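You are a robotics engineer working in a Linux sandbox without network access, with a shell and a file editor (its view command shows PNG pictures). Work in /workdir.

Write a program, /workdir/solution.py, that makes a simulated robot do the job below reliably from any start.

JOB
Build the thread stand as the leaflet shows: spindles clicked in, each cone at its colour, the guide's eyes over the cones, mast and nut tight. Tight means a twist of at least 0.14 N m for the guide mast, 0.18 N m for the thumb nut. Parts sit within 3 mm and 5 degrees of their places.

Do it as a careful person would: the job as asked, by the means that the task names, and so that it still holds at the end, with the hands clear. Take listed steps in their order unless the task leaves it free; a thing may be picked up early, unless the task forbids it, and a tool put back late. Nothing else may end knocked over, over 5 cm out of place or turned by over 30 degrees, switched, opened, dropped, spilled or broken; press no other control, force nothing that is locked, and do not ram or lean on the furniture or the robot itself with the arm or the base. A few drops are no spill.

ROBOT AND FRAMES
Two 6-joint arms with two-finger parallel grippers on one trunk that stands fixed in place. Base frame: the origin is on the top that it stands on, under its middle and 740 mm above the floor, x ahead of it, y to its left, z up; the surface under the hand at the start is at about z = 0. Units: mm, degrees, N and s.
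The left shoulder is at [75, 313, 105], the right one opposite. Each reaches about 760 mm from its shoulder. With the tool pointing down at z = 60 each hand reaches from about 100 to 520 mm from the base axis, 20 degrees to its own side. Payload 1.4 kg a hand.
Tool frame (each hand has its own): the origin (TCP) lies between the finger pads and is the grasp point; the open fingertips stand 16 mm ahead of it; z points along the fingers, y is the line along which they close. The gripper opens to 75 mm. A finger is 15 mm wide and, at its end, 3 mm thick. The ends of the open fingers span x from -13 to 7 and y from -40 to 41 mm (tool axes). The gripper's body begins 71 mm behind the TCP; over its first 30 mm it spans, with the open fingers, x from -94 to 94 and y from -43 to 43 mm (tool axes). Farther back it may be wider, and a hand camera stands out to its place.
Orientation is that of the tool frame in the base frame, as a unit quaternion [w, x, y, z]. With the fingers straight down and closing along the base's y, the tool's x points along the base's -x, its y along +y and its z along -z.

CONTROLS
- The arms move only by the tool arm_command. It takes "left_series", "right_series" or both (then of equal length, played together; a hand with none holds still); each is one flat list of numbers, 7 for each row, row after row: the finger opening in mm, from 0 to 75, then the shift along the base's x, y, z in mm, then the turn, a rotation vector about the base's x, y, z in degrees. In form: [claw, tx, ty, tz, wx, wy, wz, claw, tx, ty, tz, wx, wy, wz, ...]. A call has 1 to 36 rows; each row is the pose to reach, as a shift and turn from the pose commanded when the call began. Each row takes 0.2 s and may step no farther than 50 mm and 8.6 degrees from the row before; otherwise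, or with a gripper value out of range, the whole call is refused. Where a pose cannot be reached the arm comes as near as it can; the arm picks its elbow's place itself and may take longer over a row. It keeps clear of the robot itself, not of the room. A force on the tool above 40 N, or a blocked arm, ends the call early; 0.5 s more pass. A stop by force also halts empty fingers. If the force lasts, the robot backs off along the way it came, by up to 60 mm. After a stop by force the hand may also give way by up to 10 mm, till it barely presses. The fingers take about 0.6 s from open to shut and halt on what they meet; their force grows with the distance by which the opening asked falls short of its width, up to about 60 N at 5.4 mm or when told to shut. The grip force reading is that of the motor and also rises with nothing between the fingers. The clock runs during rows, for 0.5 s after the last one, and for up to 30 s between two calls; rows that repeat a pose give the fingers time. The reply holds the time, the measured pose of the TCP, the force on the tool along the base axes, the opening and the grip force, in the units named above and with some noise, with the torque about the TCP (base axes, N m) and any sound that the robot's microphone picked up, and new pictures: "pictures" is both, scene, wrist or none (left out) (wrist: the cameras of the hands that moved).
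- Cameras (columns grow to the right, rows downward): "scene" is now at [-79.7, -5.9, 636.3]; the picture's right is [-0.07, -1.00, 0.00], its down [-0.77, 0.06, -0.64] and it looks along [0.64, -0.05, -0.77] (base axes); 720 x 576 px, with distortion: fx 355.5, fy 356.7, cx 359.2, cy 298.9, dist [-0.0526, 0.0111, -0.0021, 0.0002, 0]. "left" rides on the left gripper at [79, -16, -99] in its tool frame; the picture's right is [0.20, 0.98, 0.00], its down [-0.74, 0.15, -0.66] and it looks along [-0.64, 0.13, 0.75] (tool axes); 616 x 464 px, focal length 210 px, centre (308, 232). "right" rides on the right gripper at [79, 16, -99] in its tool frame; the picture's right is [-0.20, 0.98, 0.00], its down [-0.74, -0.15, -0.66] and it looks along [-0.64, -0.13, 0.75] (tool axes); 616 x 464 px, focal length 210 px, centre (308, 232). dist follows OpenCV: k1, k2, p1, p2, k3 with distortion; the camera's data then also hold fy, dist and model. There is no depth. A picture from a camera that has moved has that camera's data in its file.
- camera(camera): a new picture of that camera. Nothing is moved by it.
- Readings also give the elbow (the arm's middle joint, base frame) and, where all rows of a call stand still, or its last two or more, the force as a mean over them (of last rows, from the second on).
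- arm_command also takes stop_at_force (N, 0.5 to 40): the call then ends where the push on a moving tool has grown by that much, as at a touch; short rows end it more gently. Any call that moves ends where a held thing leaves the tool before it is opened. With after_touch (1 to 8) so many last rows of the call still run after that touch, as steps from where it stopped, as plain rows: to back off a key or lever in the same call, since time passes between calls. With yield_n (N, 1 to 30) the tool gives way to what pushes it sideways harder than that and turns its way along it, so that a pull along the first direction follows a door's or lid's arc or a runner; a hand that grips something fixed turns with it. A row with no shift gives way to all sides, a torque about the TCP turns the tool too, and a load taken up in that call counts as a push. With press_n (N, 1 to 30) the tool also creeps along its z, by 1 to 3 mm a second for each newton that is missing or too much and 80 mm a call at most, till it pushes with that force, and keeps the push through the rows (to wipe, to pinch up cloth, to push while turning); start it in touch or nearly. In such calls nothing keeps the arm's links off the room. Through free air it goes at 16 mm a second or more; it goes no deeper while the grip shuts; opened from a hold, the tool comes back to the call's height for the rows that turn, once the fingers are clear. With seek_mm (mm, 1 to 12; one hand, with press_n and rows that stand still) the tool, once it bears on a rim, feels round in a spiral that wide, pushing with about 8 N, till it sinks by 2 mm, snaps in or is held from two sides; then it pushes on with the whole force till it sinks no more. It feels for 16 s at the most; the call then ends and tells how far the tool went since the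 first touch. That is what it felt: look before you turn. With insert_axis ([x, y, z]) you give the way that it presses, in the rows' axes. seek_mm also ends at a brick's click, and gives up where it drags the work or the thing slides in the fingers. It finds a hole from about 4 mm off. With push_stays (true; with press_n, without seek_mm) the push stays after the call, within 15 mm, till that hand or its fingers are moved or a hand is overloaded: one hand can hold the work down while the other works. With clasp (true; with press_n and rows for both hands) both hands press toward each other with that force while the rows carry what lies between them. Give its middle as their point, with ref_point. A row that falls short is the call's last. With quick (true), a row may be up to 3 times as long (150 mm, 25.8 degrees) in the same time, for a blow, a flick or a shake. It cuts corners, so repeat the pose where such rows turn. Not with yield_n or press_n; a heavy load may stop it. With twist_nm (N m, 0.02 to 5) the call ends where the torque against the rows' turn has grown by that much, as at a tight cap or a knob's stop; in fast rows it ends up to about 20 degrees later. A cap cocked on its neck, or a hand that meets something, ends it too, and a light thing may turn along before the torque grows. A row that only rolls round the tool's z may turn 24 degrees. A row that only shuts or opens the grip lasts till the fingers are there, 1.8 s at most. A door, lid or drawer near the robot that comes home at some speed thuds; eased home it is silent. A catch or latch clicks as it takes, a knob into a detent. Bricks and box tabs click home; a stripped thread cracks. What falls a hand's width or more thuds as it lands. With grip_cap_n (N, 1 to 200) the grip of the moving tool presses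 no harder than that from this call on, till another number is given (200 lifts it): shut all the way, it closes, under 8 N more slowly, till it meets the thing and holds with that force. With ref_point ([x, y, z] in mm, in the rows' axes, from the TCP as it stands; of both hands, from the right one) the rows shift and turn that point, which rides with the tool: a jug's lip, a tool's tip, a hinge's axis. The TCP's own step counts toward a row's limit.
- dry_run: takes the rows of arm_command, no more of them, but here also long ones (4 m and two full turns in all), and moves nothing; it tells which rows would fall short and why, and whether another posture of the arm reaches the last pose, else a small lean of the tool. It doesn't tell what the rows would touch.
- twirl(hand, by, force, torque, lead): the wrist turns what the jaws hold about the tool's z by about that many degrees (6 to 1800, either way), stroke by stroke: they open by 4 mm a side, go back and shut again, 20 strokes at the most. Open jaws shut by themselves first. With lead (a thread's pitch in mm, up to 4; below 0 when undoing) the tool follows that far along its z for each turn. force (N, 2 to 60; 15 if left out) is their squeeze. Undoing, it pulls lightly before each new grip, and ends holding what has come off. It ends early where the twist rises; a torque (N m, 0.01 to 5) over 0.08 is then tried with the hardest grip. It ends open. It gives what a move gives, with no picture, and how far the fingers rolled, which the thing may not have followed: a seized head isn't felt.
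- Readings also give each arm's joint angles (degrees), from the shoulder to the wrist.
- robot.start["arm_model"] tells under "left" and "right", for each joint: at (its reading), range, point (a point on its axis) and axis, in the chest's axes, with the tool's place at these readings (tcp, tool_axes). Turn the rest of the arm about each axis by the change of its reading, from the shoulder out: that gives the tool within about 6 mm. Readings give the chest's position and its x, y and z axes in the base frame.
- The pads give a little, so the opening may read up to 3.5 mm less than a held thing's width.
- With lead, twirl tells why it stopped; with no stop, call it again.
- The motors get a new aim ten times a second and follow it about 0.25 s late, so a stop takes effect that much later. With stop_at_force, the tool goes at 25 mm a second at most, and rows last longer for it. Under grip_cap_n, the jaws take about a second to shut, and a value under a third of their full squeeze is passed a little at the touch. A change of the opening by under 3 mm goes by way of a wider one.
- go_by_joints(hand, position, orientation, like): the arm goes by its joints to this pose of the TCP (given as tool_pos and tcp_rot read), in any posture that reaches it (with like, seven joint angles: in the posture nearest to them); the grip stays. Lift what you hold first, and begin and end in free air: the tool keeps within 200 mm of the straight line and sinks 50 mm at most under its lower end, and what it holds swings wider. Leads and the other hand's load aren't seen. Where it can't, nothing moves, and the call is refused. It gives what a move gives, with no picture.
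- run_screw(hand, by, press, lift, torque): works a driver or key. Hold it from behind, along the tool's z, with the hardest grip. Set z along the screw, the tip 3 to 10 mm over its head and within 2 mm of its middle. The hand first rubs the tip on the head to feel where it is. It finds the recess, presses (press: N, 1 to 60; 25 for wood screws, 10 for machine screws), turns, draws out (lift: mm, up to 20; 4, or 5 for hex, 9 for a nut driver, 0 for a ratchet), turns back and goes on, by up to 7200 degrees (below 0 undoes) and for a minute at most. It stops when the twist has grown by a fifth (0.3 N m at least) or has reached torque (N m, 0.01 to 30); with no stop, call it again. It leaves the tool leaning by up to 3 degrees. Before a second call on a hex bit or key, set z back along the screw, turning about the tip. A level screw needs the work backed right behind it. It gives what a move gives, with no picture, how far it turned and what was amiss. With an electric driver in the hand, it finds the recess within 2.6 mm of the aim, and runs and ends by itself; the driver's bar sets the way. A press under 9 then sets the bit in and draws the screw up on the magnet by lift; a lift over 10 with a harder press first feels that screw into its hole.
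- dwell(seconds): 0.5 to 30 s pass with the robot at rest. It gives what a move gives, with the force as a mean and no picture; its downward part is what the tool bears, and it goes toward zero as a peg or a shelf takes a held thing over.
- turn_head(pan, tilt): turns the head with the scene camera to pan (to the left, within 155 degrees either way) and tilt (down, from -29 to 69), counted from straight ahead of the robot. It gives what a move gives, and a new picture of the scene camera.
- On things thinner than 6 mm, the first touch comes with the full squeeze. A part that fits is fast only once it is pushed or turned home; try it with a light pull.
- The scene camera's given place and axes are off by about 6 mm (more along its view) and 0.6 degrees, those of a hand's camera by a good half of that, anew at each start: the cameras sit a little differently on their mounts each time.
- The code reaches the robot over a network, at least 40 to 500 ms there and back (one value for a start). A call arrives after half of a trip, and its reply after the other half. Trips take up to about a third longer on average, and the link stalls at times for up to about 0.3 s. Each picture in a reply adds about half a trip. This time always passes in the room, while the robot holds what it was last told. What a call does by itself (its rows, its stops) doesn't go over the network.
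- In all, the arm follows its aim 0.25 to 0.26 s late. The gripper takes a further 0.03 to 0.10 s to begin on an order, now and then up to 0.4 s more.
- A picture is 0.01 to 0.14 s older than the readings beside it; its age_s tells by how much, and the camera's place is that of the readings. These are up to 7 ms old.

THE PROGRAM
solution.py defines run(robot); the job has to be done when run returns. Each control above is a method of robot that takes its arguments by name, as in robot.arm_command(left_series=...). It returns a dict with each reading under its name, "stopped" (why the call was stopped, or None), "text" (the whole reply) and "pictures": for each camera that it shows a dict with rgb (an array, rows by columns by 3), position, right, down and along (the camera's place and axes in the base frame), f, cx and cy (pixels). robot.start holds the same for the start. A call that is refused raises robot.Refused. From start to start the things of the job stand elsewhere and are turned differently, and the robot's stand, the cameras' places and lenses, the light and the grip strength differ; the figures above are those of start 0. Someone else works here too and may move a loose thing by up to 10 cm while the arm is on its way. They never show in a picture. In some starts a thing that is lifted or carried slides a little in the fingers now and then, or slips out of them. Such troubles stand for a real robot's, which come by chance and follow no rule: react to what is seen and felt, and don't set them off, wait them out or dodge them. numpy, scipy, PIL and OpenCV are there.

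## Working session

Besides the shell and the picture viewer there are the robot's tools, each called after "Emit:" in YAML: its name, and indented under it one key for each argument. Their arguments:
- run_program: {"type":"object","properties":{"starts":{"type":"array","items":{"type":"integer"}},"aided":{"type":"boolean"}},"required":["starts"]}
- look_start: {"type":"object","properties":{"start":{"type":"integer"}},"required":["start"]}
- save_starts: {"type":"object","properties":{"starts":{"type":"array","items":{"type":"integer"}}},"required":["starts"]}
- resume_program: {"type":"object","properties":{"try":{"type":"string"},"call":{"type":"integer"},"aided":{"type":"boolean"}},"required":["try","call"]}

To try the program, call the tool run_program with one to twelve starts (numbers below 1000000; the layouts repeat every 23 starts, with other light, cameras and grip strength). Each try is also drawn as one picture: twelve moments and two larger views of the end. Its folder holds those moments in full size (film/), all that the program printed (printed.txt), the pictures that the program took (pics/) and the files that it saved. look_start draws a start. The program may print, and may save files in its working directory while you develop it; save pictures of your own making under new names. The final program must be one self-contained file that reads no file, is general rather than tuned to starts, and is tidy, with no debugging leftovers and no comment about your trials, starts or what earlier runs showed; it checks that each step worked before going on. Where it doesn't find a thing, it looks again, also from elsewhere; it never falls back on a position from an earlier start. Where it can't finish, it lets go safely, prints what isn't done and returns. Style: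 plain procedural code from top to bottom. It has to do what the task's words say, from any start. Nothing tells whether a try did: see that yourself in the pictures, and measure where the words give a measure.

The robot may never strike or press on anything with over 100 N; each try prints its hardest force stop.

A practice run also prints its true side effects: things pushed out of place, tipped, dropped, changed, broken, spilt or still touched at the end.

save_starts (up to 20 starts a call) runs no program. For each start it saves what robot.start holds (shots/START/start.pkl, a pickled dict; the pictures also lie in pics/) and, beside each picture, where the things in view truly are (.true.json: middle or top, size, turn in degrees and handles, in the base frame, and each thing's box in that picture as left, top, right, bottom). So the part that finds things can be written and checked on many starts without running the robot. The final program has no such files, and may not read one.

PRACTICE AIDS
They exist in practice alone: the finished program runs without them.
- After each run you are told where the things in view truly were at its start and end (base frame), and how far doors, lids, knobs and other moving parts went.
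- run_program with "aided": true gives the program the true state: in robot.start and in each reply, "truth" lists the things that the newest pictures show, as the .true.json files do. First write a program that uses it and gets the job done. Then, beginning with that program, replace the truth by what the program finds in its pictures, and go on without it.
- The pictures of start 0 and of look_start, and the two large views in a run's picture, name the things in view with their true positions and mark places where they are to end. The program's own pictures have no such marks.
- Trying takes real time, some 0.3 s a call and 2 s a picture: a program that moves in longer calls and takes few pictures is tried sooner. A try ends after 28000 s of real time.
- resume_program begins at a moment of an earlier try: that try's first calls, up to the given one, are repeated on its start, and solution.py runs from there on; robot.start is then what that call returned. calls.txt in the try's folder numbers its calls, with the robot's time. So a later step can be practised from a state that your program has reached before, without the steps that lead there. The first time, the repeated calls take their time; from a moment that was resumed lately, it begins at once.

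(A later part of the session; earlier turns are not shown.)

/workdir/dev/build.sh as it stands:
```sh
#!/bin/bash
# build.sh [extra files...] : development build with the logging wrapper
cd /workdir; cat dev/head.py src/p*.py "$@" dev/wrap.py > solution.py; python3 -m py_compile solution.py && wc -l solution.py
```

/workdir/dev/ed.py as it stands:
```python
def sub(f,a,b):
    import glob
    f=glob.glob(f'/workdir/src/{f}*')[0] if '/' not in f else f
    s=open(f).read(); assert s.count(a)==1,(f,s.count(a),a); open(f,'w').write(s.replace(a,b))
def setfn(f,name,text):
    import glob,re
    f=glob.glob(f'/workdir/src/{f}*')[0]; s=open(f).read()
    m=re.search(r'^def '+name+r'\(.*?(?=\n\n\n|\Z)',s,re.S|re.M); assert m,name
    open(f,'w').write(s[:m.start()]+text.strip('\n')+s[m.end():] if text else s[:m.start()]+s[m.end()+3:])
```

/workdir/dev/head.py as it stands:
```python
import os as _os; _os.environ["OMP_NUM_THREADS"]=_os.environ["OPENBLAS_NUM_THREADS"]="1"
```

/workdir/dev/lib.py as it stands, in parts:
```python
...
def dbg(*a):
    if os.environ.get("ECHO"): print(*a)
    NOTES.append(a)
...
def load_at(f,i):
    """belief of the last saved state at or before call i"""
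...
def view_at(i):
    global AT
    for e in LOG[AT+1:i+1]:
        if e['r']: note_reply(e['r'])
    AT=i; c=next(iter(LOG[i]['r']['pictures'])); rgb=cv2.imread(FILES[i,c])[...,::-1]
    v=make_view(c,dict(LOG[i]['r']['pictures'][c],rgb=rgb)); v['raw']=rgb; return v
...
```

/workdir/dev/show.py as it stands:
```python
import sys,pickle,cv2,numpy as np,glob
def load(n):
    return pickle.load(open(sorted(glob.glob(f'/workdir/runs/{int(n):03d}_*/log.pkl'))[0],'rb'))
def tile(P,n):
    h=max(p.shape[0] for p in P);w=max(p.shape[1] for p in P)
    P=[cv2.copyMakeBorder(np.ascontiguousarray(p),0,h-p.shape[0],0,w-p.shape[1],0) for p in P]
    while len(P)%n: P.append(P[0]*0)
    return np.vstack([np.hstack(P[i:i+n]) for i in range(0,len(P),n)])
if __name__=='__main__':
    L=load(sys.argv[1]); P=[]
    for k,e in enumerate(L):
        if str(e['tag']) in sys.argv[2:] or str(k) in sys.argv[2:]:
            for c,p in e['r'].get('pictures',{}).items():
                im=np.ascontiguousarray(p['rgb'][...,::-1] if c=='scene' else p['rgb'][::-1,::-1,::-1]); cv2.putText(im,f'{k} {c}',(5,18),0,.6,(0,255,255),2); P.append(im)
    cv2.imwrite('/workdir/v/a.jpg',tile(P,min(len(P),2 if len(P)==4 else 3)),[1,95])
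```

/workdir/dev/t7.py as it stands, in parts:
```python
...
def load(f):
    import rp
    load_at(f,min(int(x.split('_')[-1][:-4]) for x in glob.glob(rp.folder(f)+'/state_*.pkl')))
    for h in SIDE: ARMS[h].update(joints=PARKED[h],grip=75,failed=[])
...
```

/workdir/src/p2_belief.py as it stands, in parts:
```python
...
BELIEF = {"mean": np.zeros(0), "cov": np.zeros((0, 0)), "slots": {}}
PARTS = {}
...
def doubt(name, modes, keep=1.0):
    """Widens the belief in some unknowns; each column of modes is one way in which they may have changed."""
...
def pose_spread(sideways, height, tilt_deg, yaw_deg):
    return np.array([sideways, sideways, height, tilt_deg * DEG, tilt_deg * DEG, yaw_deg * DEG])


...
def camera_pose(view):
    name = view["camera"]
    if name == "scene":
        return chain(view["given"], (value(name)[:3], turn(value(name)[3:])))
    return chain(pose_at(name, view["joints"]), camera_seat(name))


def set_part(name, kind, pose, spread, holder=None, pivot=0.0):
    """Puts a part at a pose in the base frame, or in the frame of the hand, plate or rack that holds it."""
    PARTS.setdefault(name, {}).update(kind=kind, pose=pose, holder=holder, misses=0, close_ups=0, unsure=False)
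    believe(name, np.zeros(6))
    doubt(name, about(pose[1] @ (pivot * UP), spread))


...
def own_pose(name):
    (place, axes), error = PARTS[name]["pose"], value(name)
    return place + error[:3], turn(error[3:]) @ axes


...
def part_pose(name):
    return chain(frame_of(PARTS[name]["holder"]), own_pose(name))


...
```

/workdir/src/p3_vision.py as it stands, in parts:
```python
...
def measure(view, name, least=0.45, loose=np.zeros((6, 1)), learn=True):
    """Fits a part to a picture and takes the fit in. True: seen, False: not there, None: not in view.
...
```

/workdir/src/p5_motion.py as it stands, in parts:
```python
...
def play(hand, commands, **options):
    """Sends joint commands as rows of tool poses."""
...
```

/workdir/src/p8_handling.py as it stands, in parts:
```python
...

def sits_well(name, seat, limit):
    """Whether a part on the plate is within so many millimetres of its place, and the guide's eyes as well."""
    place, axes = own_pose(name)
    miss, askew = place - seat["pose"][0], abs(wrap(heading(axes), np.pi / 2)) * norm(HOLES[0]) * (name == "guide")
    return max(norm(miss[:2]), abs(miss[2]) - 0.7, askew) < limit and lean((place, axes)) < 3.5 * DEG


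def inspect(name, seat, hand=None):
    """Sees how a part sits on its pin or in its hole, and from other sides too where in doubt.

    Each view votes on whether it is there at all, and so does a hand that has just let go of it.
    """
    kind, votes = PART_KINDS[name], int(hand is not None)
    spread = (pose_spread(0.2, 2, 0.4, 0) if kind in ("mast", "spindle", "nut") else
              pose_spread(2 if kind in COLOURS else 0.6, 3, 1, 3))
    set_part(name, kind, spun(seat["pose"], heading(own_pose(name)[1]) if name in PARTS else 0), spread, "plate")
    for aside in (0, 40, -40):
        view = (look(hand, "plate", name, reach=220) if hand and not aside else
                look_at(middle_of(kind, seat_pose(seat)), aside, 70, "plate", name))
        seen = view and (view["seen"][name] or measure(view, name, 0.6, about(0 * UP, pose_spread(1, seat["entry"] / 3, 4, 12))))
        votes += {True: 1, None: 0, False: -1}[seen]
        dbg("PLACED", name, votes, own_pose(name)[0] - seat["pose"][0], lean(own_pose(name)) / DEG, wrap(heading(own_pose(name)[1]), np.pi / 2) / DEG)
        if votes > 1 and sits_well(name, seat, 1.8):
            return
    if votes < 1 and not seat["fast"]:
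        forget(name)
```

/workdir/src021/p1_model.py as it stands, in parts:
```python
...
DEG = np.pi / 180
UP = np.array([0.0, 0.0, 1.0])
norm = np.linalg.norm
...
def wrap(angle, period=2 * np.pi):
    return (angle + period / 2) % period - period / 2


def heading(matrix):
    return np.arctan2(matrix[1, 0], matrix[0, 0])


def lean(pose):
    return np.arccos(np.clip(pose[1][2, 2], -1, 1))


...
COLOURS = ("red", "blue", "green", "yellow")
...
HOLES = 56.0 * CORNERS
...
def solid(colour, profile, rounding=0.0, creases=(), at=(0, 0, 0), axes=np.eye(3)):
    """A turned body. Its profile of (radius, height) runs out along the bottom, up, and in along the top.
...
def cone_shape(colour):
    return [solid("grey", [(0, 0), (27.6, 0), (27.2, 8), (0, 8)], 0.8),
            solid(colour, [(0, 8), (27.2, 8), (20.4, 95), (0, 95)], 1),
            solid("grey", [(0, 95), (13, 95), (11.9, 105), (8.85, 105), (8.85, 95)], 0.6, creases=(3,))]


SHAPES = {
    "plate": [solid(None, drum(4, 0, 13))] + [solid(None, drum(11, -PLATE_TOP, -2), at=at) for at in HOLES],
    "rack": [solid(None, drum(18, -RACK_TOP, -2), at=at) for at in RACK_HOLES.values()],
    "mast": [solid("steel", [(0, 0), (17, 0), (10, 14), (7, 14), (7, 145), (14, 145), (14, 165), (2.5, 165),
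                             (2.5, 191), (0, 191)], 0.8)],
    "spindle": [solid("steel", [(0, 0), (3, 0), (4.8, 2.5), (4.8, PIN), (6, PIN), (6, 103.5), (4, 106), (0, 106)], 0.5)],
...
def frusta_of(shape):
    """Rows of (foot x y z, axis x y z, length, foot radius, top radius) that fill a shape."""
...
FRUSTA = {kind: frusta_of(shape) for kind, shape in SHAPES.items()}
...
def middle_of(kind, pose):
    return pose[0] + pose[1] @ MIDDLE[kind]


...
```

View /workdir/v/a.jpg

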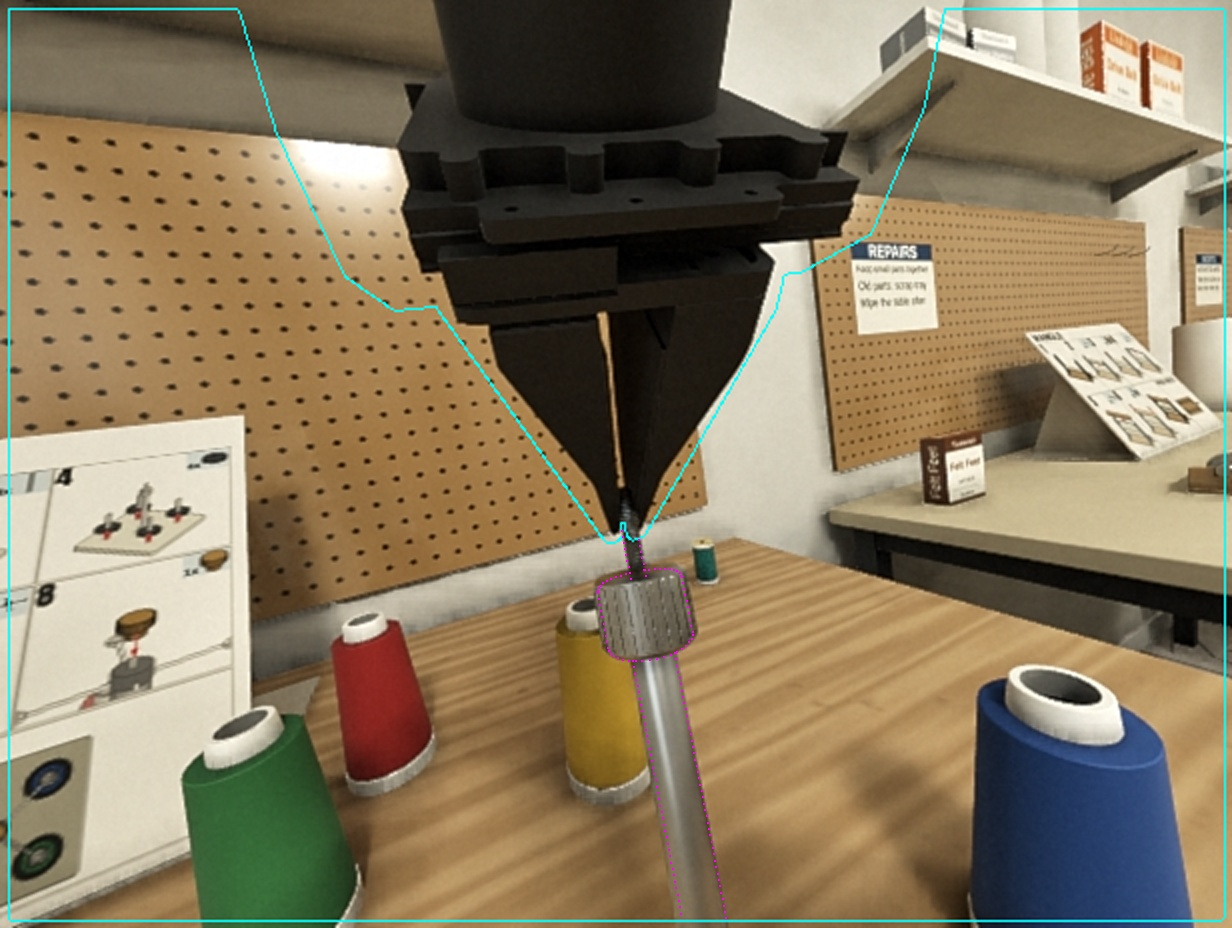

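```bash
cd /workdir/runs; grep "PLACED \(red\|blue\|green\|yellow\)" 021_start{135,115,124,127,134}/dbg.txt | tr -s ' '; grep -B6 "PLACED \(green\|yellow\)" 021_start135/dbg.txt | tr -s ' ' | cut -c1-170; python3 - <<'EOF'
import pickle,glob,numpy as np
np.set_printoptions(suppress=True,precision=1)
for d in sorted(glob.glob('/workdir/runs/0*_start*')):
    try: L=pickle.load(open(d+'/log.pkl','rb'))
    except Exception: continue
    T={}
    for e in L[-3:]:
        t=(e['r'] or {}).get('truth')
        if t: last=t; T=t
    if T and d.endswith('start92'): print(d,str(T)[:1500])
EOF
```

```text
021_start135/dbg.txt:[475] PLACED red 2 [-0.19 -1.04 -0.47] 0.26 -44.38
021_start135/dbg.txt:[504] PLACED yellow 2 [-0.95 -1.64 -0.25] 0.08 -29.99
021_start135/dbg.txt:[507] PLACED yellow 3 [ 0.1 -1.19 -0.28] 0.40 -29.93
021_start135/dbg.txt:[535] PLACED blue 2 [-0.6 -0.22 -0.31] 0.32 -31.18
021_start135/dbg.txt:[561] PLACED green 2 [-0.9 -0.73 -0.63] 0.52 15.64
021_start115/dbg.txt:[519] PLACED red 2 [-0.68 1.12 -0.57] 0.52 -15.28
021_start115/dbg.txt:[547] PLACED blue 2 [ 1.12 1.07 -0.5 ] 0.34 -15.45
021_start115/dbg.txt:[575] PLACED yellow 2 [ 0.44 0.63 -0.12] 0.22 14.56
021_start115/dbg.txt:[601] PLACED green 2 [ 0.94 -0.48 -0.71] 0.52 30.01
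021_start124/dbg.txt:[506] PLACED blue 2 [-0.33 -0.12 -0.61] 0.05 -15.35
021_start124/dbg.txt:[531] PLACED red 2 [ 2.4 1.71 -0.36] 0.66 29.97
021_start124/dbg.txt:[536] PLACED red 3 [ 2.48 1.68 -0.54] 0.65 30.02
021_start124/dbg.txt:[539] PLACED red 4 [ 2.04 1.6 -0.31] 0.59 29.79
021_start124/dbg.txt:[557] PLACED red 2 [ 0.34 0.9 -0.42] 0.53 28.38
021_start124/dbg.txt:[587] PLACED yellow 2 [0.71 1.19 0.02] 0.24 29.38
021_start124/dbg.txt:[614] PLACED green 2 [ 2.24 1.57 -0.44] 0.62 30.26
021_start124/dbg.txt:[617] PLACED green 3 [ 1.94 1.62 -0.41] 0.65 30.18
021_start124/dbg.txt:[620] PLACED green 4 [ 1.89 1.39 -0.39] 0.59 30.32
021_start124/dbg.txt:[634] PLACED green 2 [ 0.56 -0.07 -0.55] 0.63 29.36
021_start124/dbg.txt:[652] PLACED yellow 2 [ 0.35 1.02 -0.31] 0.55 27.58
021_start127/dbg.txt:[587] PLACED red 2 [1.11 1.39 0.01] 0.66 -15.78
021_start127/dbg.txt:[612] PLACED blue 2 [ 0.12 -0.48 -0.48] 0.34 15.32
021_start127/dbg.txt:[639] PLACED green 2 [-0.14 0.87 -0.37] 0.68 29.15
021_start127/dbg.txt:[666] PLACED yellow 2 [ 0.39 2.87 -0.06] 0.17 44.02
021_start127/dbg.txt:[672] PLACED yellow 3 [ 0.87 2.12 -0.1 ] 0.33 43.92
021_start127/dbg.txt:[675] PLACED yellow 4 [ 0.75 2.01 -0.1 ] 0.30 43.95
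021_start127/dbg.txt:[692] PLACED yellow 2 [-0.65 1.59 -0.14] 0.39 44.54
021_start134/dbg.txt:[464] PLACED red 2 [-0.71 0.84 -0.21] 0.13 -30.19
021_start134/dbg.txt:[495] PLACED yellow 2 [0.23 0.26 0.79] 0.24 14.66
021_start134/dbg.txt:[519] PLACED blue 2 [-0.93 -0.49 -0.04] 0.27 -30.02
021_start134/dbg.txt:[545] PLACED green 2 [ 1.35 1.75 -0.42] 0.47 30.60
021_start134/dbg.txt:[551] PLACED green 3 [ 1.41 1.2 -0.22] 0.52 30.68
021_start134/dbg.txt:[554] PLACED green 4 [ 1.05 0.93 -0.14] 0.34 30.58
[498] miss [ 1.57 2.21 -0.32] [ 0.16 -0.11 0. ]
[499] miss [-0.93 1.62 0.09] [ 0.04 0.28 -0.84]
[500] miss [-0.12 1.2 0.12] [-0.11 0.04 -0.4 ]
[501] miss [-0.11 0.87 0.76] [-0.26 -0.14 -0.41]
[501] down [ 0.11 -0.87 1.24] [-0.2 0.2 -0.9]
[504] look left plate:?() yellow:Y(0.90/0.58/0.7/0.6) spindle 2:Y
[504] PLACED yellow 2 [-0.95 -1.64 -0.25] 0.08 -29.99
[504] travel left 200 0.61
[507] look left plate:Y(0.99/0.94/0.4/0.4) yellow:Y(0.91/0.55/0.9/1.6)
[507] PLACED yellow 3 [ 0.1 -1.19 -0.28] 0.40 -29.93
--
[556] held 43.70 0 [-1.48 -0.33 1.07 -0.03 -0.75 -0.31]
[556] miss [0.29 0.11 1.56] [-0.3 0.42 -0. ]
[557] miss [ 0.13 -0.84 1.24] [-0.3 0.38 -0.02]
[558] miss [ 0.41 -0.11 1.23] [-0.16 0.37 -0.11]
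[558] down [-0.41 0.11 0.77] [-0.3 -0.1 -1.3]
[561] look right plate:Y(0.99/0.86/0.3/0.4) green:Y(0.96/0.71/0.8/0.8)
[561] PLACED green 2 [-0.9 -0.73 -0.63] 0.52 15.64
/workdir/runs/020_start92 [{'name': 'felt pad', 'centre': [177.0, 162.0, 5.0], 'size': [56.0, 53.0, 10.0], 'yaw': -60.0, 'tilt': 0, 'foot_top_z': [0.0, 10.0]}, {'name': 'red overlock cone', 'centre': [408.0, 107.0, 80.0], 'size': [55.0, 52.0, 105.0], 'yaw': 170.0, 'tilt': 0, 'foot_top_z': [27.0, 132.0]}, {'name': 'felt pad', 'centre': [275.0, 232.0, 5.0], 'size': [56.0, 53.0, 10.0], 'yaw': -60.0, 'tilt': 0, 'foot_top_z': [0.0, 10.0]}, {'name': 'cone adapter', 'centre': [436.0, 359.0, 17.0], 'size': [35.0, 35.0, 34.0], 'yaw': 91.0, 'tilt': 0, 'foot_top_z': [0.0, 34.0]}, {'name': 'blue overlock cone', 'centre': [396.0, -340.0, 53.0], 'size': [55.0, 52.0, 105.0], 'yaw': -42.0, 'tilt': 0, 'foot_top_z': [0.0, 105.0]}, {'name': 'felt pad', 'centre': [298.0, 106.0, 22.0], 'size': [56.0, 53.0, 10.0], 'yaw': 165.0, 'tilt': 180, 'foot_top_z': [17.0, 27.0]}, {'name': 'cone adapter', 'centre': [521.0, 513.0, 17.0], 'size': [35.0, 35.0, 34.0], 'yaw': -22.0, 'tilt': 0, 'foot_top_z': [0.0, 34.0]}, {'name': 'yellow overlock cone', 'centre': [297.0, 106.0, 80.0], 'size': [55.0, 52.0, 105.0], 'yaw': 169.0, 'tilt': 0, 'foot_top_z': [27.0, 132.0]}, {'name': 'felt pad', 'centre': [410.0, 106.0, 22.0], 'size': [56.0, 53.0, 10.0], 'yaw': 77.0, 'tilt': 0, 'foot_top_z': [17.0, 27.0]}, {'name': 'green overlock cone', 'centre': [444.0, -235.0, 53.0], 'size': [55.0, 52.0, 105.0], 'yaw': 74.0, 'tilt': 0, 'foot_top_z': [0.0, 105.0]}, {'name': 'thread guide', 'centre': [355.0, 50.0, 190.0], 'size': [126.0, 126.0, 16.0], 'yaw': -1.0
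```

```bash
cd /workdir/dev; export OMP_NUM_THREADS=1 OPENBLAS_NUM_THREADS=1; cat > cones.py <<'EOF'
exec(open('lib.py').read())
import re
T={115:"0 1 1 0 1 1 -1 -2",117:"-1 -1 0 1 0 0 -1 -1",118:"-2 2 0 -1 0 0 0 0",124:"0 2 -1 -1 0 2 -1 -1",126:"0 -1 -1 -2 0 0 -1 -1",127:"0 0 0 -1 -1 2 -2 0",133:"0 2 0 0 0 0 0 -1",134:"-1 2 -1 -1 1 1 1 1",135:"-1 -1 -1 -1 -1 -2 -2 -2",136:"0 0 -1 -2 1 0 1 0",137:"-1 -1 -1 -1 -1 0 -1 0"}
E=[]
for s,t in T.items():
    t=np.array(t.split(),float).reshape(4,2); load_at(f'21:{s}',9999); A=part_pose('plate')[1][:2,:2]; txt=open(f'/workdir/runs/021_start{s}/dbg.txt').read()
    for c,tt in zip(('red','blue','yellow','green'),t):
        P=[(int(m[0]),int(m[1]),A@np.array(m[2].split(),float)[:2]) for m in re.findall(r'\[(\d+)\] PLACED '+c+r' (\d) \[(.*?)\]',txt)]
        first=[p for p in P if p[1]==2][-1]; cam=next(iter(LOG[first[0]]['r']['pictures'])); d=part_pose(c)[0][:2]-LOG[first[0]]['r']['pictures'][cam]['position'][:2]; d/=norm(d); B=np.array([d,[-d[1],d[0]]])
        down=np.array([m for m in re.findall(r'\[(\d+)\] +down \[(.*?)\]',txt) if int(m[0])<first[0]][-1][1].split(),float)[:2]
        end=A@(middle_of(c,own_pose(c))-HOLES[PARTS['plate']['colours'].index(c)])[:2]
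        print(s,c[:3],cam[0],'true',tt,'| along/across: true',B@tt,'down',B@down,'first',B@first[2],'last',B@P[-1][2],P[-1][1],'end',B@end); E.append([B@tt,B@(tt-down),B@(tt-first[2]),B@(tt-P[-1][2]),B@(tt-end),tt-end])
E=np.array(E); print(E.mean(0).ravel(),E.std(0).ravel())
EOF
python3 cones.py
```

```text
115 red l true [0. 1.] | along/across: true [-0.8  0.6] down [-0.23 -0.33] first [-1.3   0.13] last [-1.3   0.13] 2 end [-0.82  0.35]
115 blu r true [1. 0.] | along/across: true [ 0.4  -0.91] down [ 0.24 -0.17] first [ 1.43 -0.6 ] last [ 1.43 -0.6 ] 2 end [ 0.94 -0.86]
115 yel r true [1. 1.] | along/across: true [1.26 0.64] down [ 0.63 -0.49] first [0.62 0.46] last [0.62 0.46] 2 end [1.2  0.66]
115 gre r true [-1. -2.] | along/across: true [-1.95 -1.09] down [-0.1  -0.65] first [ 0.5  -0.93] last [ 0.5  -0.93] 2 end [-0.47 -1.11]
117 red l true [-1. -1.] | along/across: true [ 0.34 -1.37] down [ 0.44 -0.43] first [-0.05 -1.74] last [-0.05 -1.74] 2 end [ 0.19 -1.49]
117 blu r true [0. 1.] | along/across: true [0.94 0.35] down [0.38 0.15] first [1.68 0.46] last [1.68 0.46] 2 end [ 1.12 -0.04]
117 yel r true [0. 0.] | along/across: true [0. 0.] down [-0.6  -0.29] first [-0.13  0.58] last [-0.13  0.58] 2 end [0.91 0.12]
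117 gre r true [-1. -1.] | along/across: true [-1.4   0.17] down [-0.28  0.68] first [0.15 0.35] last [0.15 0.35] 2 end [-1.45  0.05]
118 red l true [-2.  2.] | along/across: true [-2.77 -0.58] down [0.6  0.33] first [-1.33 -0.41] last [-1.33 -0.41] 2 end [-2.08  0.26]
118 blu r true [ 0. -1.] | along/across: true [-0.93 -0.36] down [-0.59 -0.1 ] first [-0.12  0.23] last [-0.12  0.23] 2 end [-1.03 -0.36]
118 yel r true [0. 0.] | along/across: true [0. 0.] down [0.04 0.11] first [0.28 0.62] last [0.28 0.62] 2 end [0.91 0.05]
118 gre r true [0. 0.] | along/across: true [0. 0.] down [ 0.11 -0.49] first [1.65 0.26] last [1.65 0.26] 2 end [0.6  0.01]
124 red l true [0. 2.] | along/across: true [-1.8   0.86] down [-0.41 -0.2 ] first [-0.66  0.7 ] last [-0.66  0.7 ] 2 end [-1.92  1.31]
124 blu r true [-1. -1.] | along/across: true [-1.4  0.2] down [0.56 0.16] first [-0.29  0.19] last [-0.29  0.19] 2 end [-1.27  0.23]
124 yel l true [0. 2.] | along/across: true [-1.47  1.36] down [-0.32 -0.07] first [-0.51  0.95] last [-0.51  0.95] 2 end [-1.27  1.26]
124 gre r true [-1. -1.] | along/across: true [-1.39 -0.23] down [-0.27 -0.62] first [ 0.41 -0.38] last [ 0.41 -0.38] 2 end [-0.55 -0.52]
126 red l true [ 0. -1.] | along/across: true [ 0.93 -0.36] down [-0.51 -0.31] first [ 0.76 -0.39] last [ 0.76 -0.39] 2 end [ 0.58 -0.37]
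126 blu r true [-1. -2.] | along/across: true [-2.21  0.34] down [-0.34 -0.23] first [-1.31  0.1 ] last [-1.31  0.1 ] 2 end [-2.27 -0.23]
126 yel r true [0. 0.] | along/across: true [0. 0.] down [0.41 0.45] first [-0.17  0.2 ] last [-0.17  0.2 ] 2 end [0.57 0.06]
126 gre r true [-1. -1.] | along/across: true [-1.41 -0.08] down [-1.01  0.15] first [ 0.35 -0.11] last [ 0.35 -0.11] 2 end [-0.82 -0.23]
127 red r true [0. 0.] | along/across: true [0. 0.] down [-0.06 -0.37] first [1.51 0.94] last [1.51 0.94] 2 end [1.08 0.17]
127 blu r true [ 0. -1.] | along/across: true [-0.89 -0.46] down [ 0.59 -0.56] first [-0.37 -0.33] last [-0.37 -0.33] 2 end [-0.89 -0.92]
127 yel l true [-1.  2.] | along/across: true [-2.07  0.85] down [-1.2  -0.03] first [-1.53  0.78] last [-1.53  0.78] 2 end [-1.94  0.86]
127 gre r true [-2.  0.] | along/across: true [-1.68  1.08] down [-0.33 -0.36] first [0.36 0.8 ] last [0.36 0.8 ] 2 end [-0.88  0.59]
133 red l true [0. 2.] | along/across: true [-1.88  0.69] down [-0.58 -0.43] first [-0.11 -0.06] last [-0.11 -0.06] 2 end [-1.99  0.32]
133 blu r true [0. 0.] | along/across: true [0. 0.] down [-0.34  0.35] first [1.15 0.34] last [1.15 0.34] 2 end [ 1.15 -0.42]
133 yel r true [0. 0.] | along/across: true [0. 0.] down [-0.33 -0.32] first [-0.55  1.06] last [-0.55  1.06] 2 end [0.32 1.07]
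133 gre r true [ 0. -1.] | along/across: true [-0.54 -0.84] down [0.63 0.42] first [ 1.36 -0.21] last [ 1.36 -0.21] 2 end [ 0.05 -0.23]
134 red l true [-1.  2.] | along/across: true [-2.22  0.25] down [-0.37 -0.12] first [-1.09 -0.14] last [-1.09 -0.14] 2 end [-1.49  0.88]
134 blu r true [-1. -1.] | along/across: true [-1.27  0.62] down [0.56 0.11] first [-0.76  0.72] last [-0.76  0.72] 2 end [-1.41  0.55]
134 yel r true [1. 1.] | along/across: true [1.4  0.17] down [1.15 1.14] first [0.34 0.06] last [0.34 0.06] 2 end [0.63 0.16]
134 gre r true [1. 1.] | along/across: true [ 1.39 -0.26] down [0.58 0.52] first [ 2.21 -0.14] last [ 1.36 -0.35] 4 end [ 1.06 -0.35]
135 red l true [-1. -1.] | along/across: true [ 0.14 -1.41] down [ 0.41 -0.  ] first [ 0.69 -0.8 ] last [ 0.69 -0.8 ] 2 end [ 0.41 -1.45]
135 blu r true [-1. -1.] | along/across: true [-1.29  0.58] down [-0.03 -0.01] first [-0.42  0.48] last [-0.42  0.48] 2 end [-0.84  0.68]
135 yel l true [-1. -2.] | along/across: true [-1.83 -1.28] down [-0.32 -0.82] first [-1.61 -1.  ] last [-0.47 -1.1 ] 3 end [-0.74 -1.16]
135 gre r true [-2. -2.] | along/across: true [-2.8   0.42] down [-0.15  0.4 ] first [-1.12  0.28] last [-1.12  0.28] 2 end [-1.89  0.07]
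136 red r true [0. 0.] | along/across: true [0. 0.] down [1.09 0.68] first [ 1.74 -0.09] last [ 1.74 -0.09] 2 end [1.28 0.04]
136 blu r true [-1. -2.] | along/across: true [-2.23  0.1 ] down [-0.1   0.71] first [-0.72  0.51] last [-0.72  0.51] 2 end [-1.47  0.17]
136 yel r true [1. 0.] | along/across: true [ 0.96 -0.28] down [ 0.06 -0.78] first [ 0.54 -0.43] last [ 0.54 -0.43] 2 end [ 1.24 -0.64]
136 gre r true [1. 0.] | along/across: true [ 0.83 -0.56] down [ 0.15 -0.67] first [ 1.95 -0.57] last [ 1.55 -0.37] 3 end [ 0.93 -0.56]
137 red l true [-1. -1.] | along/across: true [ 0.17 -1.4 ] down [-0.26  0.64] first [-0.26 -0.86] last [-0.26 -0.86] 2 end [ 0.21 -0.39]
137 blu r true [-1. -1.] | along/across: true [-1.31  0.54] down [-0.62 -0.23] first [-0.12  0.68] last [-0.12  0.68] 2 end [-0.49  0.61]
137 yel r true [-1.  0.] | along/across: true [-0.92  0.39] down [-0.21  0.8 ] first [-1.31  1.15] last [-1.31  1.15] 2 end [-0.23  0.73]
137 gre r true [-1.  0.] | along/across: true [-0.61  0.79] down [-0.09 -0.07] first [0.95 0.81] last [0.95 0.81] 2 end [-0.04  0.61]
[-0.69 -0.01 -0.67  0.02 -0.8  -0.12 -0.8  -0.11 -0.4  -0.02 -0.39 -0.21] [1.15 0.67 1.04 0.78 0.86 0.38 0.87 0.38 0.49 0.36 0.45 0.37]
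```

```bash
cd /workdir/dev; export OMP_NUM_THREADS=1 OPENBLAS_NUM_THREADS=1; cat > cones2.py <<'EOF'
exec(open('lib.py').read())
import re,copy,collections
exec([l for l in open('cones.py') if l.startswith('T=')][0])
def shape(a,b,c,d):
    for colour in COLOURS:
        SHAPES[colour]=[solid("grey", [(0, 0), (27.6+a, 0), (27.2+a, 8), (0, 8)], 0.8), solid(colour, [(0, 8), (27.2+a, 8), (20.4+b, 95), (0, 95)], 1),
            solid("grey", [(0, 95), (13+c, 95), (11.9+c, 105), (8.85+d, 105), (8.85+d, 95)], 0.6, creases=(3,))]
        FRUSTA[colour]=frusta_of(SHAPES[colour])
V=eval(sys.argv[1]); E=collections.defaultdict(list)
for s,t in T.items():
    t=np.array(t.split(),float).reshape(4,2); txt=open(f'/workdir/runs/021_start{s}/dbg.txt').read()
    for c,tt in zip(('red','blue','yellow','green'),t):
        i=[int(m) for m in re.findall(r'\[(\d+)\] PLACED '+c+r' 2',txt)][-1]
        nxt=min(k for k in (int(x.split('_')[-1][:-4]) for x in glob.glob(f'/workdir/runs/021_start{s}/state_*.pkl')) if k>=i)
        load_at(f'21:{s}',nxt); AT=i-2; v=view_at(i); cam=v['camera']; S=copy.deepcopy(BELIEF); A=part_pose('plate')[1][:2,:2]; h=HOLES[PARTS['plate']['colours'].index(c)]
        d=part_pose(c)[0][:2]-camera_pose(v)[0][:2]; d/=norm(d); B=np.array([d,[-d[1],d[0]]])
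        for var in V:
            shape(*var); BELIEF.update(copy.deepcopy(S)); set_part(c,c,(h+10*UP,np.eye(3)),pose_spread(2,3,1,3) if not os.environ.get('FLAT') else pose_spread(2,.2,.2,3),'plate')
            measure(v,'plate'); measure(v,c)
            E[var].append([*B@(tt-A@(middle_of(c,own_pose(c))-h)[:2]),own_pose(c)[0][2]-10,(B@A@own_pose(c)[1][:2,2])[0]/DEG])
for var in V:
    e=np.array(E[var]); print(var,'mean',e.mean(0),'sd',e.std(0),'by colour',e[:,0].reshape(-1,4).mean(0),'by start',e[:,0].reshape(-1,4).mean(1))
EOF
V="[(0,0,0,0),(-.2,0,0,0),(0,-.2,0,0),(0,0,-.2,0),(0,0,0,-.2),(-.2,-.2,-.1,0)]"; (python3 cones2.py "$V" > /tmp/a.txt 2>&1 & FLAT=1 python3 cones2.py "$V" > /tmp/b.txt 2>&1; wait); cat /tmp/a.txt; echo; cat /tmp/b.txt
```

```text
(0, 0, 0, 0) mean [-0.6  -0.1  -0.3  -0.25] sd [0.66 0.37 0.31 0.33] by colour [-0.54 -0.73  0.06 -1.19] by start [-0.58 -0.34 -0.86 -0.92 -0.28 -0.67 -0.85 -0.23 -0.84 -0.65 -0.36]
(-0.2, 0, 0, 0) mean [-0.19 -0.1  -0.16 -0.09] sd [0.69 0.37 0.3  0.35] by colour [-0.13 -0.3   0.52 -0.85] by start [-0.23  0.04 -0.43 -0.51  0.12 -0.27 -0.42  0.2  -0.38 -0.26  0.09]
(0, -0.2, 0, 0) mean [-0.16 -0.11 -0.07 -0.37] sd [0.74 0.37 0.32 0.33] by colour [-0.1  -0.2   0.56 -0.91] by start [ 0.03  0.18 -0.45 -0.61  0.06 -0.27 -0.45  0.25 -0.35 -0.24  0.06]
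(0, 0, -0.2, 0) mean [-0.57 -0.1  -0.29 -0.34] sd [0.64 0.37 0.3  0.35] by colour [-0.51 -0.69  0.04 -1.12] by start [-0.58 -0.3  -0.83 -0.88 -0.24 -0.63 -0.78 -0.22 -0.85 -0.63 -0.33]
(0, 0, 0, -0.2) mean [-0.45 -0.11 -0.2  -0.36] sd [0.64 0.37 0.29 0.33] by colour [-0.42 -0.6   0.2  -0.98] by start [-0.48 -0.28 -0.66 -0.73 -0.12 -0.51 -0.77 -0.06 -0.7  -0.44 -0.2 ]
(-0.2, -0.2, -0.1, 0) mean [ 0.31 -0.1   0.12 -0.32] sd [0.76 0.37 0.31 0.35] by colour [ 0.38  0.26  1.07 -0.47] by start [ 0.35  0.64  0.06 -0.11  0.61  0.16  0.02  0.72  0.15  0.24  0.58]

(0, 0, 0, 0) mean [-0.46 -0.1  -0.05 -0.07] sd [0.69 0.39 0.06 0.08] by colour [-0.39 -0.6   0.12 -0.98] by start [-0.46 -0.15 -0.83 -0.88 -0.13 -0.61 -0.52 -0.12 -0.68 -0.51 -0.22]
(-0.2, 0, 0, 0) mean [-0.13 -0.09 -0.03 -0.04] sd [0.7  0.38 0.05 0.09] by colour [-0.04 -0.24  0.48 -0.72] by start [-0.18  0.11 -0.43 -0.54  0.21 -0.33 -0.24  0.28 -0.23 -0.21  0.14]
(0, -0.2, 0, 0) mean [-0.07 -0.09 -0.03 -0.08] sd [0.81 0.4  0.06 0.09] by colour [ 0.12 -0.09  0.52 -0.85] by start [ 0.02  0.22 -0.43 -0.65  0.29 -0.41 -0.06  0.38 -0.17 -0.13  0.13]
(0, 0, -0.2, 0) mean [-0.44 -0.1  -0.05 -0.07] sd [0.71 0.39 0.05 0.07] by colour [-0.36 -0.55  0.13 -0.99] by start [-0.45 -0.11 -0.81 -0.86 -0.1  -0.58 -0.48 -0.12 -0.7  -0.52 -0.16]
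(0, 0, 0, -0.2) mean [-0.34 -0.1  -0.04 -0.08] sd [0.71 0.39 0.05 0.09] by colour [-0.25 -0.46  0.26 -0.9 ] by start [-0.4  -0.1  -0.65 -0.77  0.   -0.5  -0.44  0.06 -0.51 -0.33 -0.09]
(-0.2, -0.2, -0.1, 0) mean [ 0.3  -0.08 -0.01 -0.07] sd [0.84 0.39 0.05 0.09] by colour [ 0.5   0.33  0.95 -0.57] by start [ 0.3   0.58 -0.   -0.26  0.71 -0.05  0.24  0.79  0.28  0.18  0.57]
```

```bash
cd /workdir/dev; python3 - <<'EOF'
from ed import *
sub("p1", '''[(0, 0), (27.6, 0), (27.2, 8), (0, 8)]''', '''[(0, 0), (27.45, 0), (27.05, 8), (0, 8)]''')
sub("p1", '''[(0, 8), (27.2, 8), (20.4, 95), (0, 95)]''', '''[(0, 8), (27.05, 8), (20.3, 95), (0, 95)]''')
sub("p1", "(8.85, 105), (8.85, 95)", "(8.75, 105), (8.75, 95)")
setfn("p8", "sits_well", '''
def sits_well(name, seat, limit):
    """Whether a part on the plate is within so many millimetres of its place, and the guide's eyes as well."""
    kind, pose = PARTS[name]["kind"], own_pose(name)
    miss = middle_of(kind, pose) - middle_of(kind, seat["pose"])
    askew = abs(wrap(heading(pose[1]), np.pi / 2)) * norm(HOLES[0]) * (name == "guide")
    return max(norm(miss[:2]), abs(miss[2]) - 0.7, askew) < limit and lean(pose) < 3.5 * DEG
''')
sub("p8", '''        if votes > 1 and sits_well(name, seat, 1.8):''', '''        if votes > 1 and sits_well(name, seat, 1.8) and kind not in COLOURS:''')
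sub("p8", '''and from other sides too where in doubt.
''', '''and from other sides too where in doubt or, as a cone does, it has much play.
''')
EOF
cd ../runs; grep -h "twist" 021_*/dbg.txt | wc -l; for f in 021_*/dbg.txt; do echo $f $(awk '/twist/{gsub(/[][]/," "); s=s" "$6} /PLACED (mast|nut)/{gsub(/[][]/," "); print "|"$3, s, "z", $7; s=""}' $f); done
```

```text
226
021_start115/dbg.txt |mast 0.25 0.26 0.32 0.31 0.33 0.56 z -0.53 |nut 0.29 0.3 0.33 0.32 0.32 0.33 0.39 0.39 0.41 0.43 z -1.2
021_start117/dbg.txt |mast 0.29 0.38 0.61 z -0.03 |nut 0.3 0.31 0.36 0.34 0.34 0.39 0.39 0.4 0.4 0.46 z -1.25
021_start118/dbg.txt |mast z 3.27 |mast z 3.53 |mast z 3.73 |mast 0.63 z 0.53 |nut 0.31 0.36 0.4 0.35 0.36 0.39 0.43 z -1.01
021_start124/dbg.txt |mast 0.23 0.28 0.32 0.33 0.32 0.31 0.31 0.29 0.26 0.26 0.3 0.23 0.31 0.3 0.58 z -0.16 |nut 0.29 0.31 0.32 0.34 0.35 0.37 0.31 0.32 0.35 0.37 0.44 z -0.72
021_start126/dbg.txt |mast 0.41 0.82 z -0.33 |nut 0.32 0.33 0.29 0.38 0.36 0.35 0.41 0.41 0.45 z -0.82
021_start127/dbg.txt |mast 0.04 0.02 0.05 0.23 0.26 0.3 0.22 0.24 0.24 0.21 0.26 0.25 0.26 0.23 0.15 0.27 0.25 0.23 0.23 0.27 0.24 0.3 0.27 0.21 0.21 0.47 z -0.12 |nut 0.25 0.35 0.35 0.34 0.31 0.3 0.38 0.42 z -0.79
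021_start133/dbg.txt |mast 0.58 z 0.12 |nut 0.27 0.34 0.3 0.32 0.33 0.36 0.31 0.34 0.32 0.31 0.33 0.38 0.38 0.38 0.39 0.43 z -0.55
021_start134/dbg.txt |mast 0.09 0.08 0.06 0.28 0.3 0.31 0.33 0.3 0.31 0.28 0.32 0.3 0.31 0.32 0.29 0.3 0.36 0.66 z 0.21 |nut 0.3 0.25 0.33 0.25 0.32 0.28 0.36 0.4 0.34 0.35 0.4 0.4 0.39 0.38 0.43 z -0.25
021_start135/dbg.txt |mast 0.42 z 0.08 |nut 0.27 0.28 0.25 0.24 0.27 0.26 0.33 0.26 0.31 0.31 0.34 0.29 0.27 0.31 0.37 0.25 0.33 0.31 0.33 0.29 0.37 0.33 0.32 0.36 0.24 0.24 0.3 0.29 0.33 0.35 0.42 z -0.77
021_start136/dbg.txt |mast 0.25 0.26 0.3 0.31 0.3 0.44 z -0.21 |nut 0.27 0.24 0.31 0.22 0.33 0.32 0.26 0.25 0.3 0.34 0.34 0.33 0.38 0.37 0.38 0.4 0.35 0.42 z -0.92
021_start137/dbg.txt |mast 0.11 0.07 0.09 0.73 z -0.11 |nut 0.37 0.37 0.35 0.36 0.36 0.35 0.38 0.44 z -0.73
```

```bash
cd /workdir/dev; grep -h "TEXT heard" ../runs/021_*/dbg.txt | cut -d' ' -f2- | sort | uniq -c; ./build.sh dev/drop.py; cp -r ../src ../src022
```

```text
     44 TEXT heard: snap
      1 TEXT heard: thud
2512 solution.py
```

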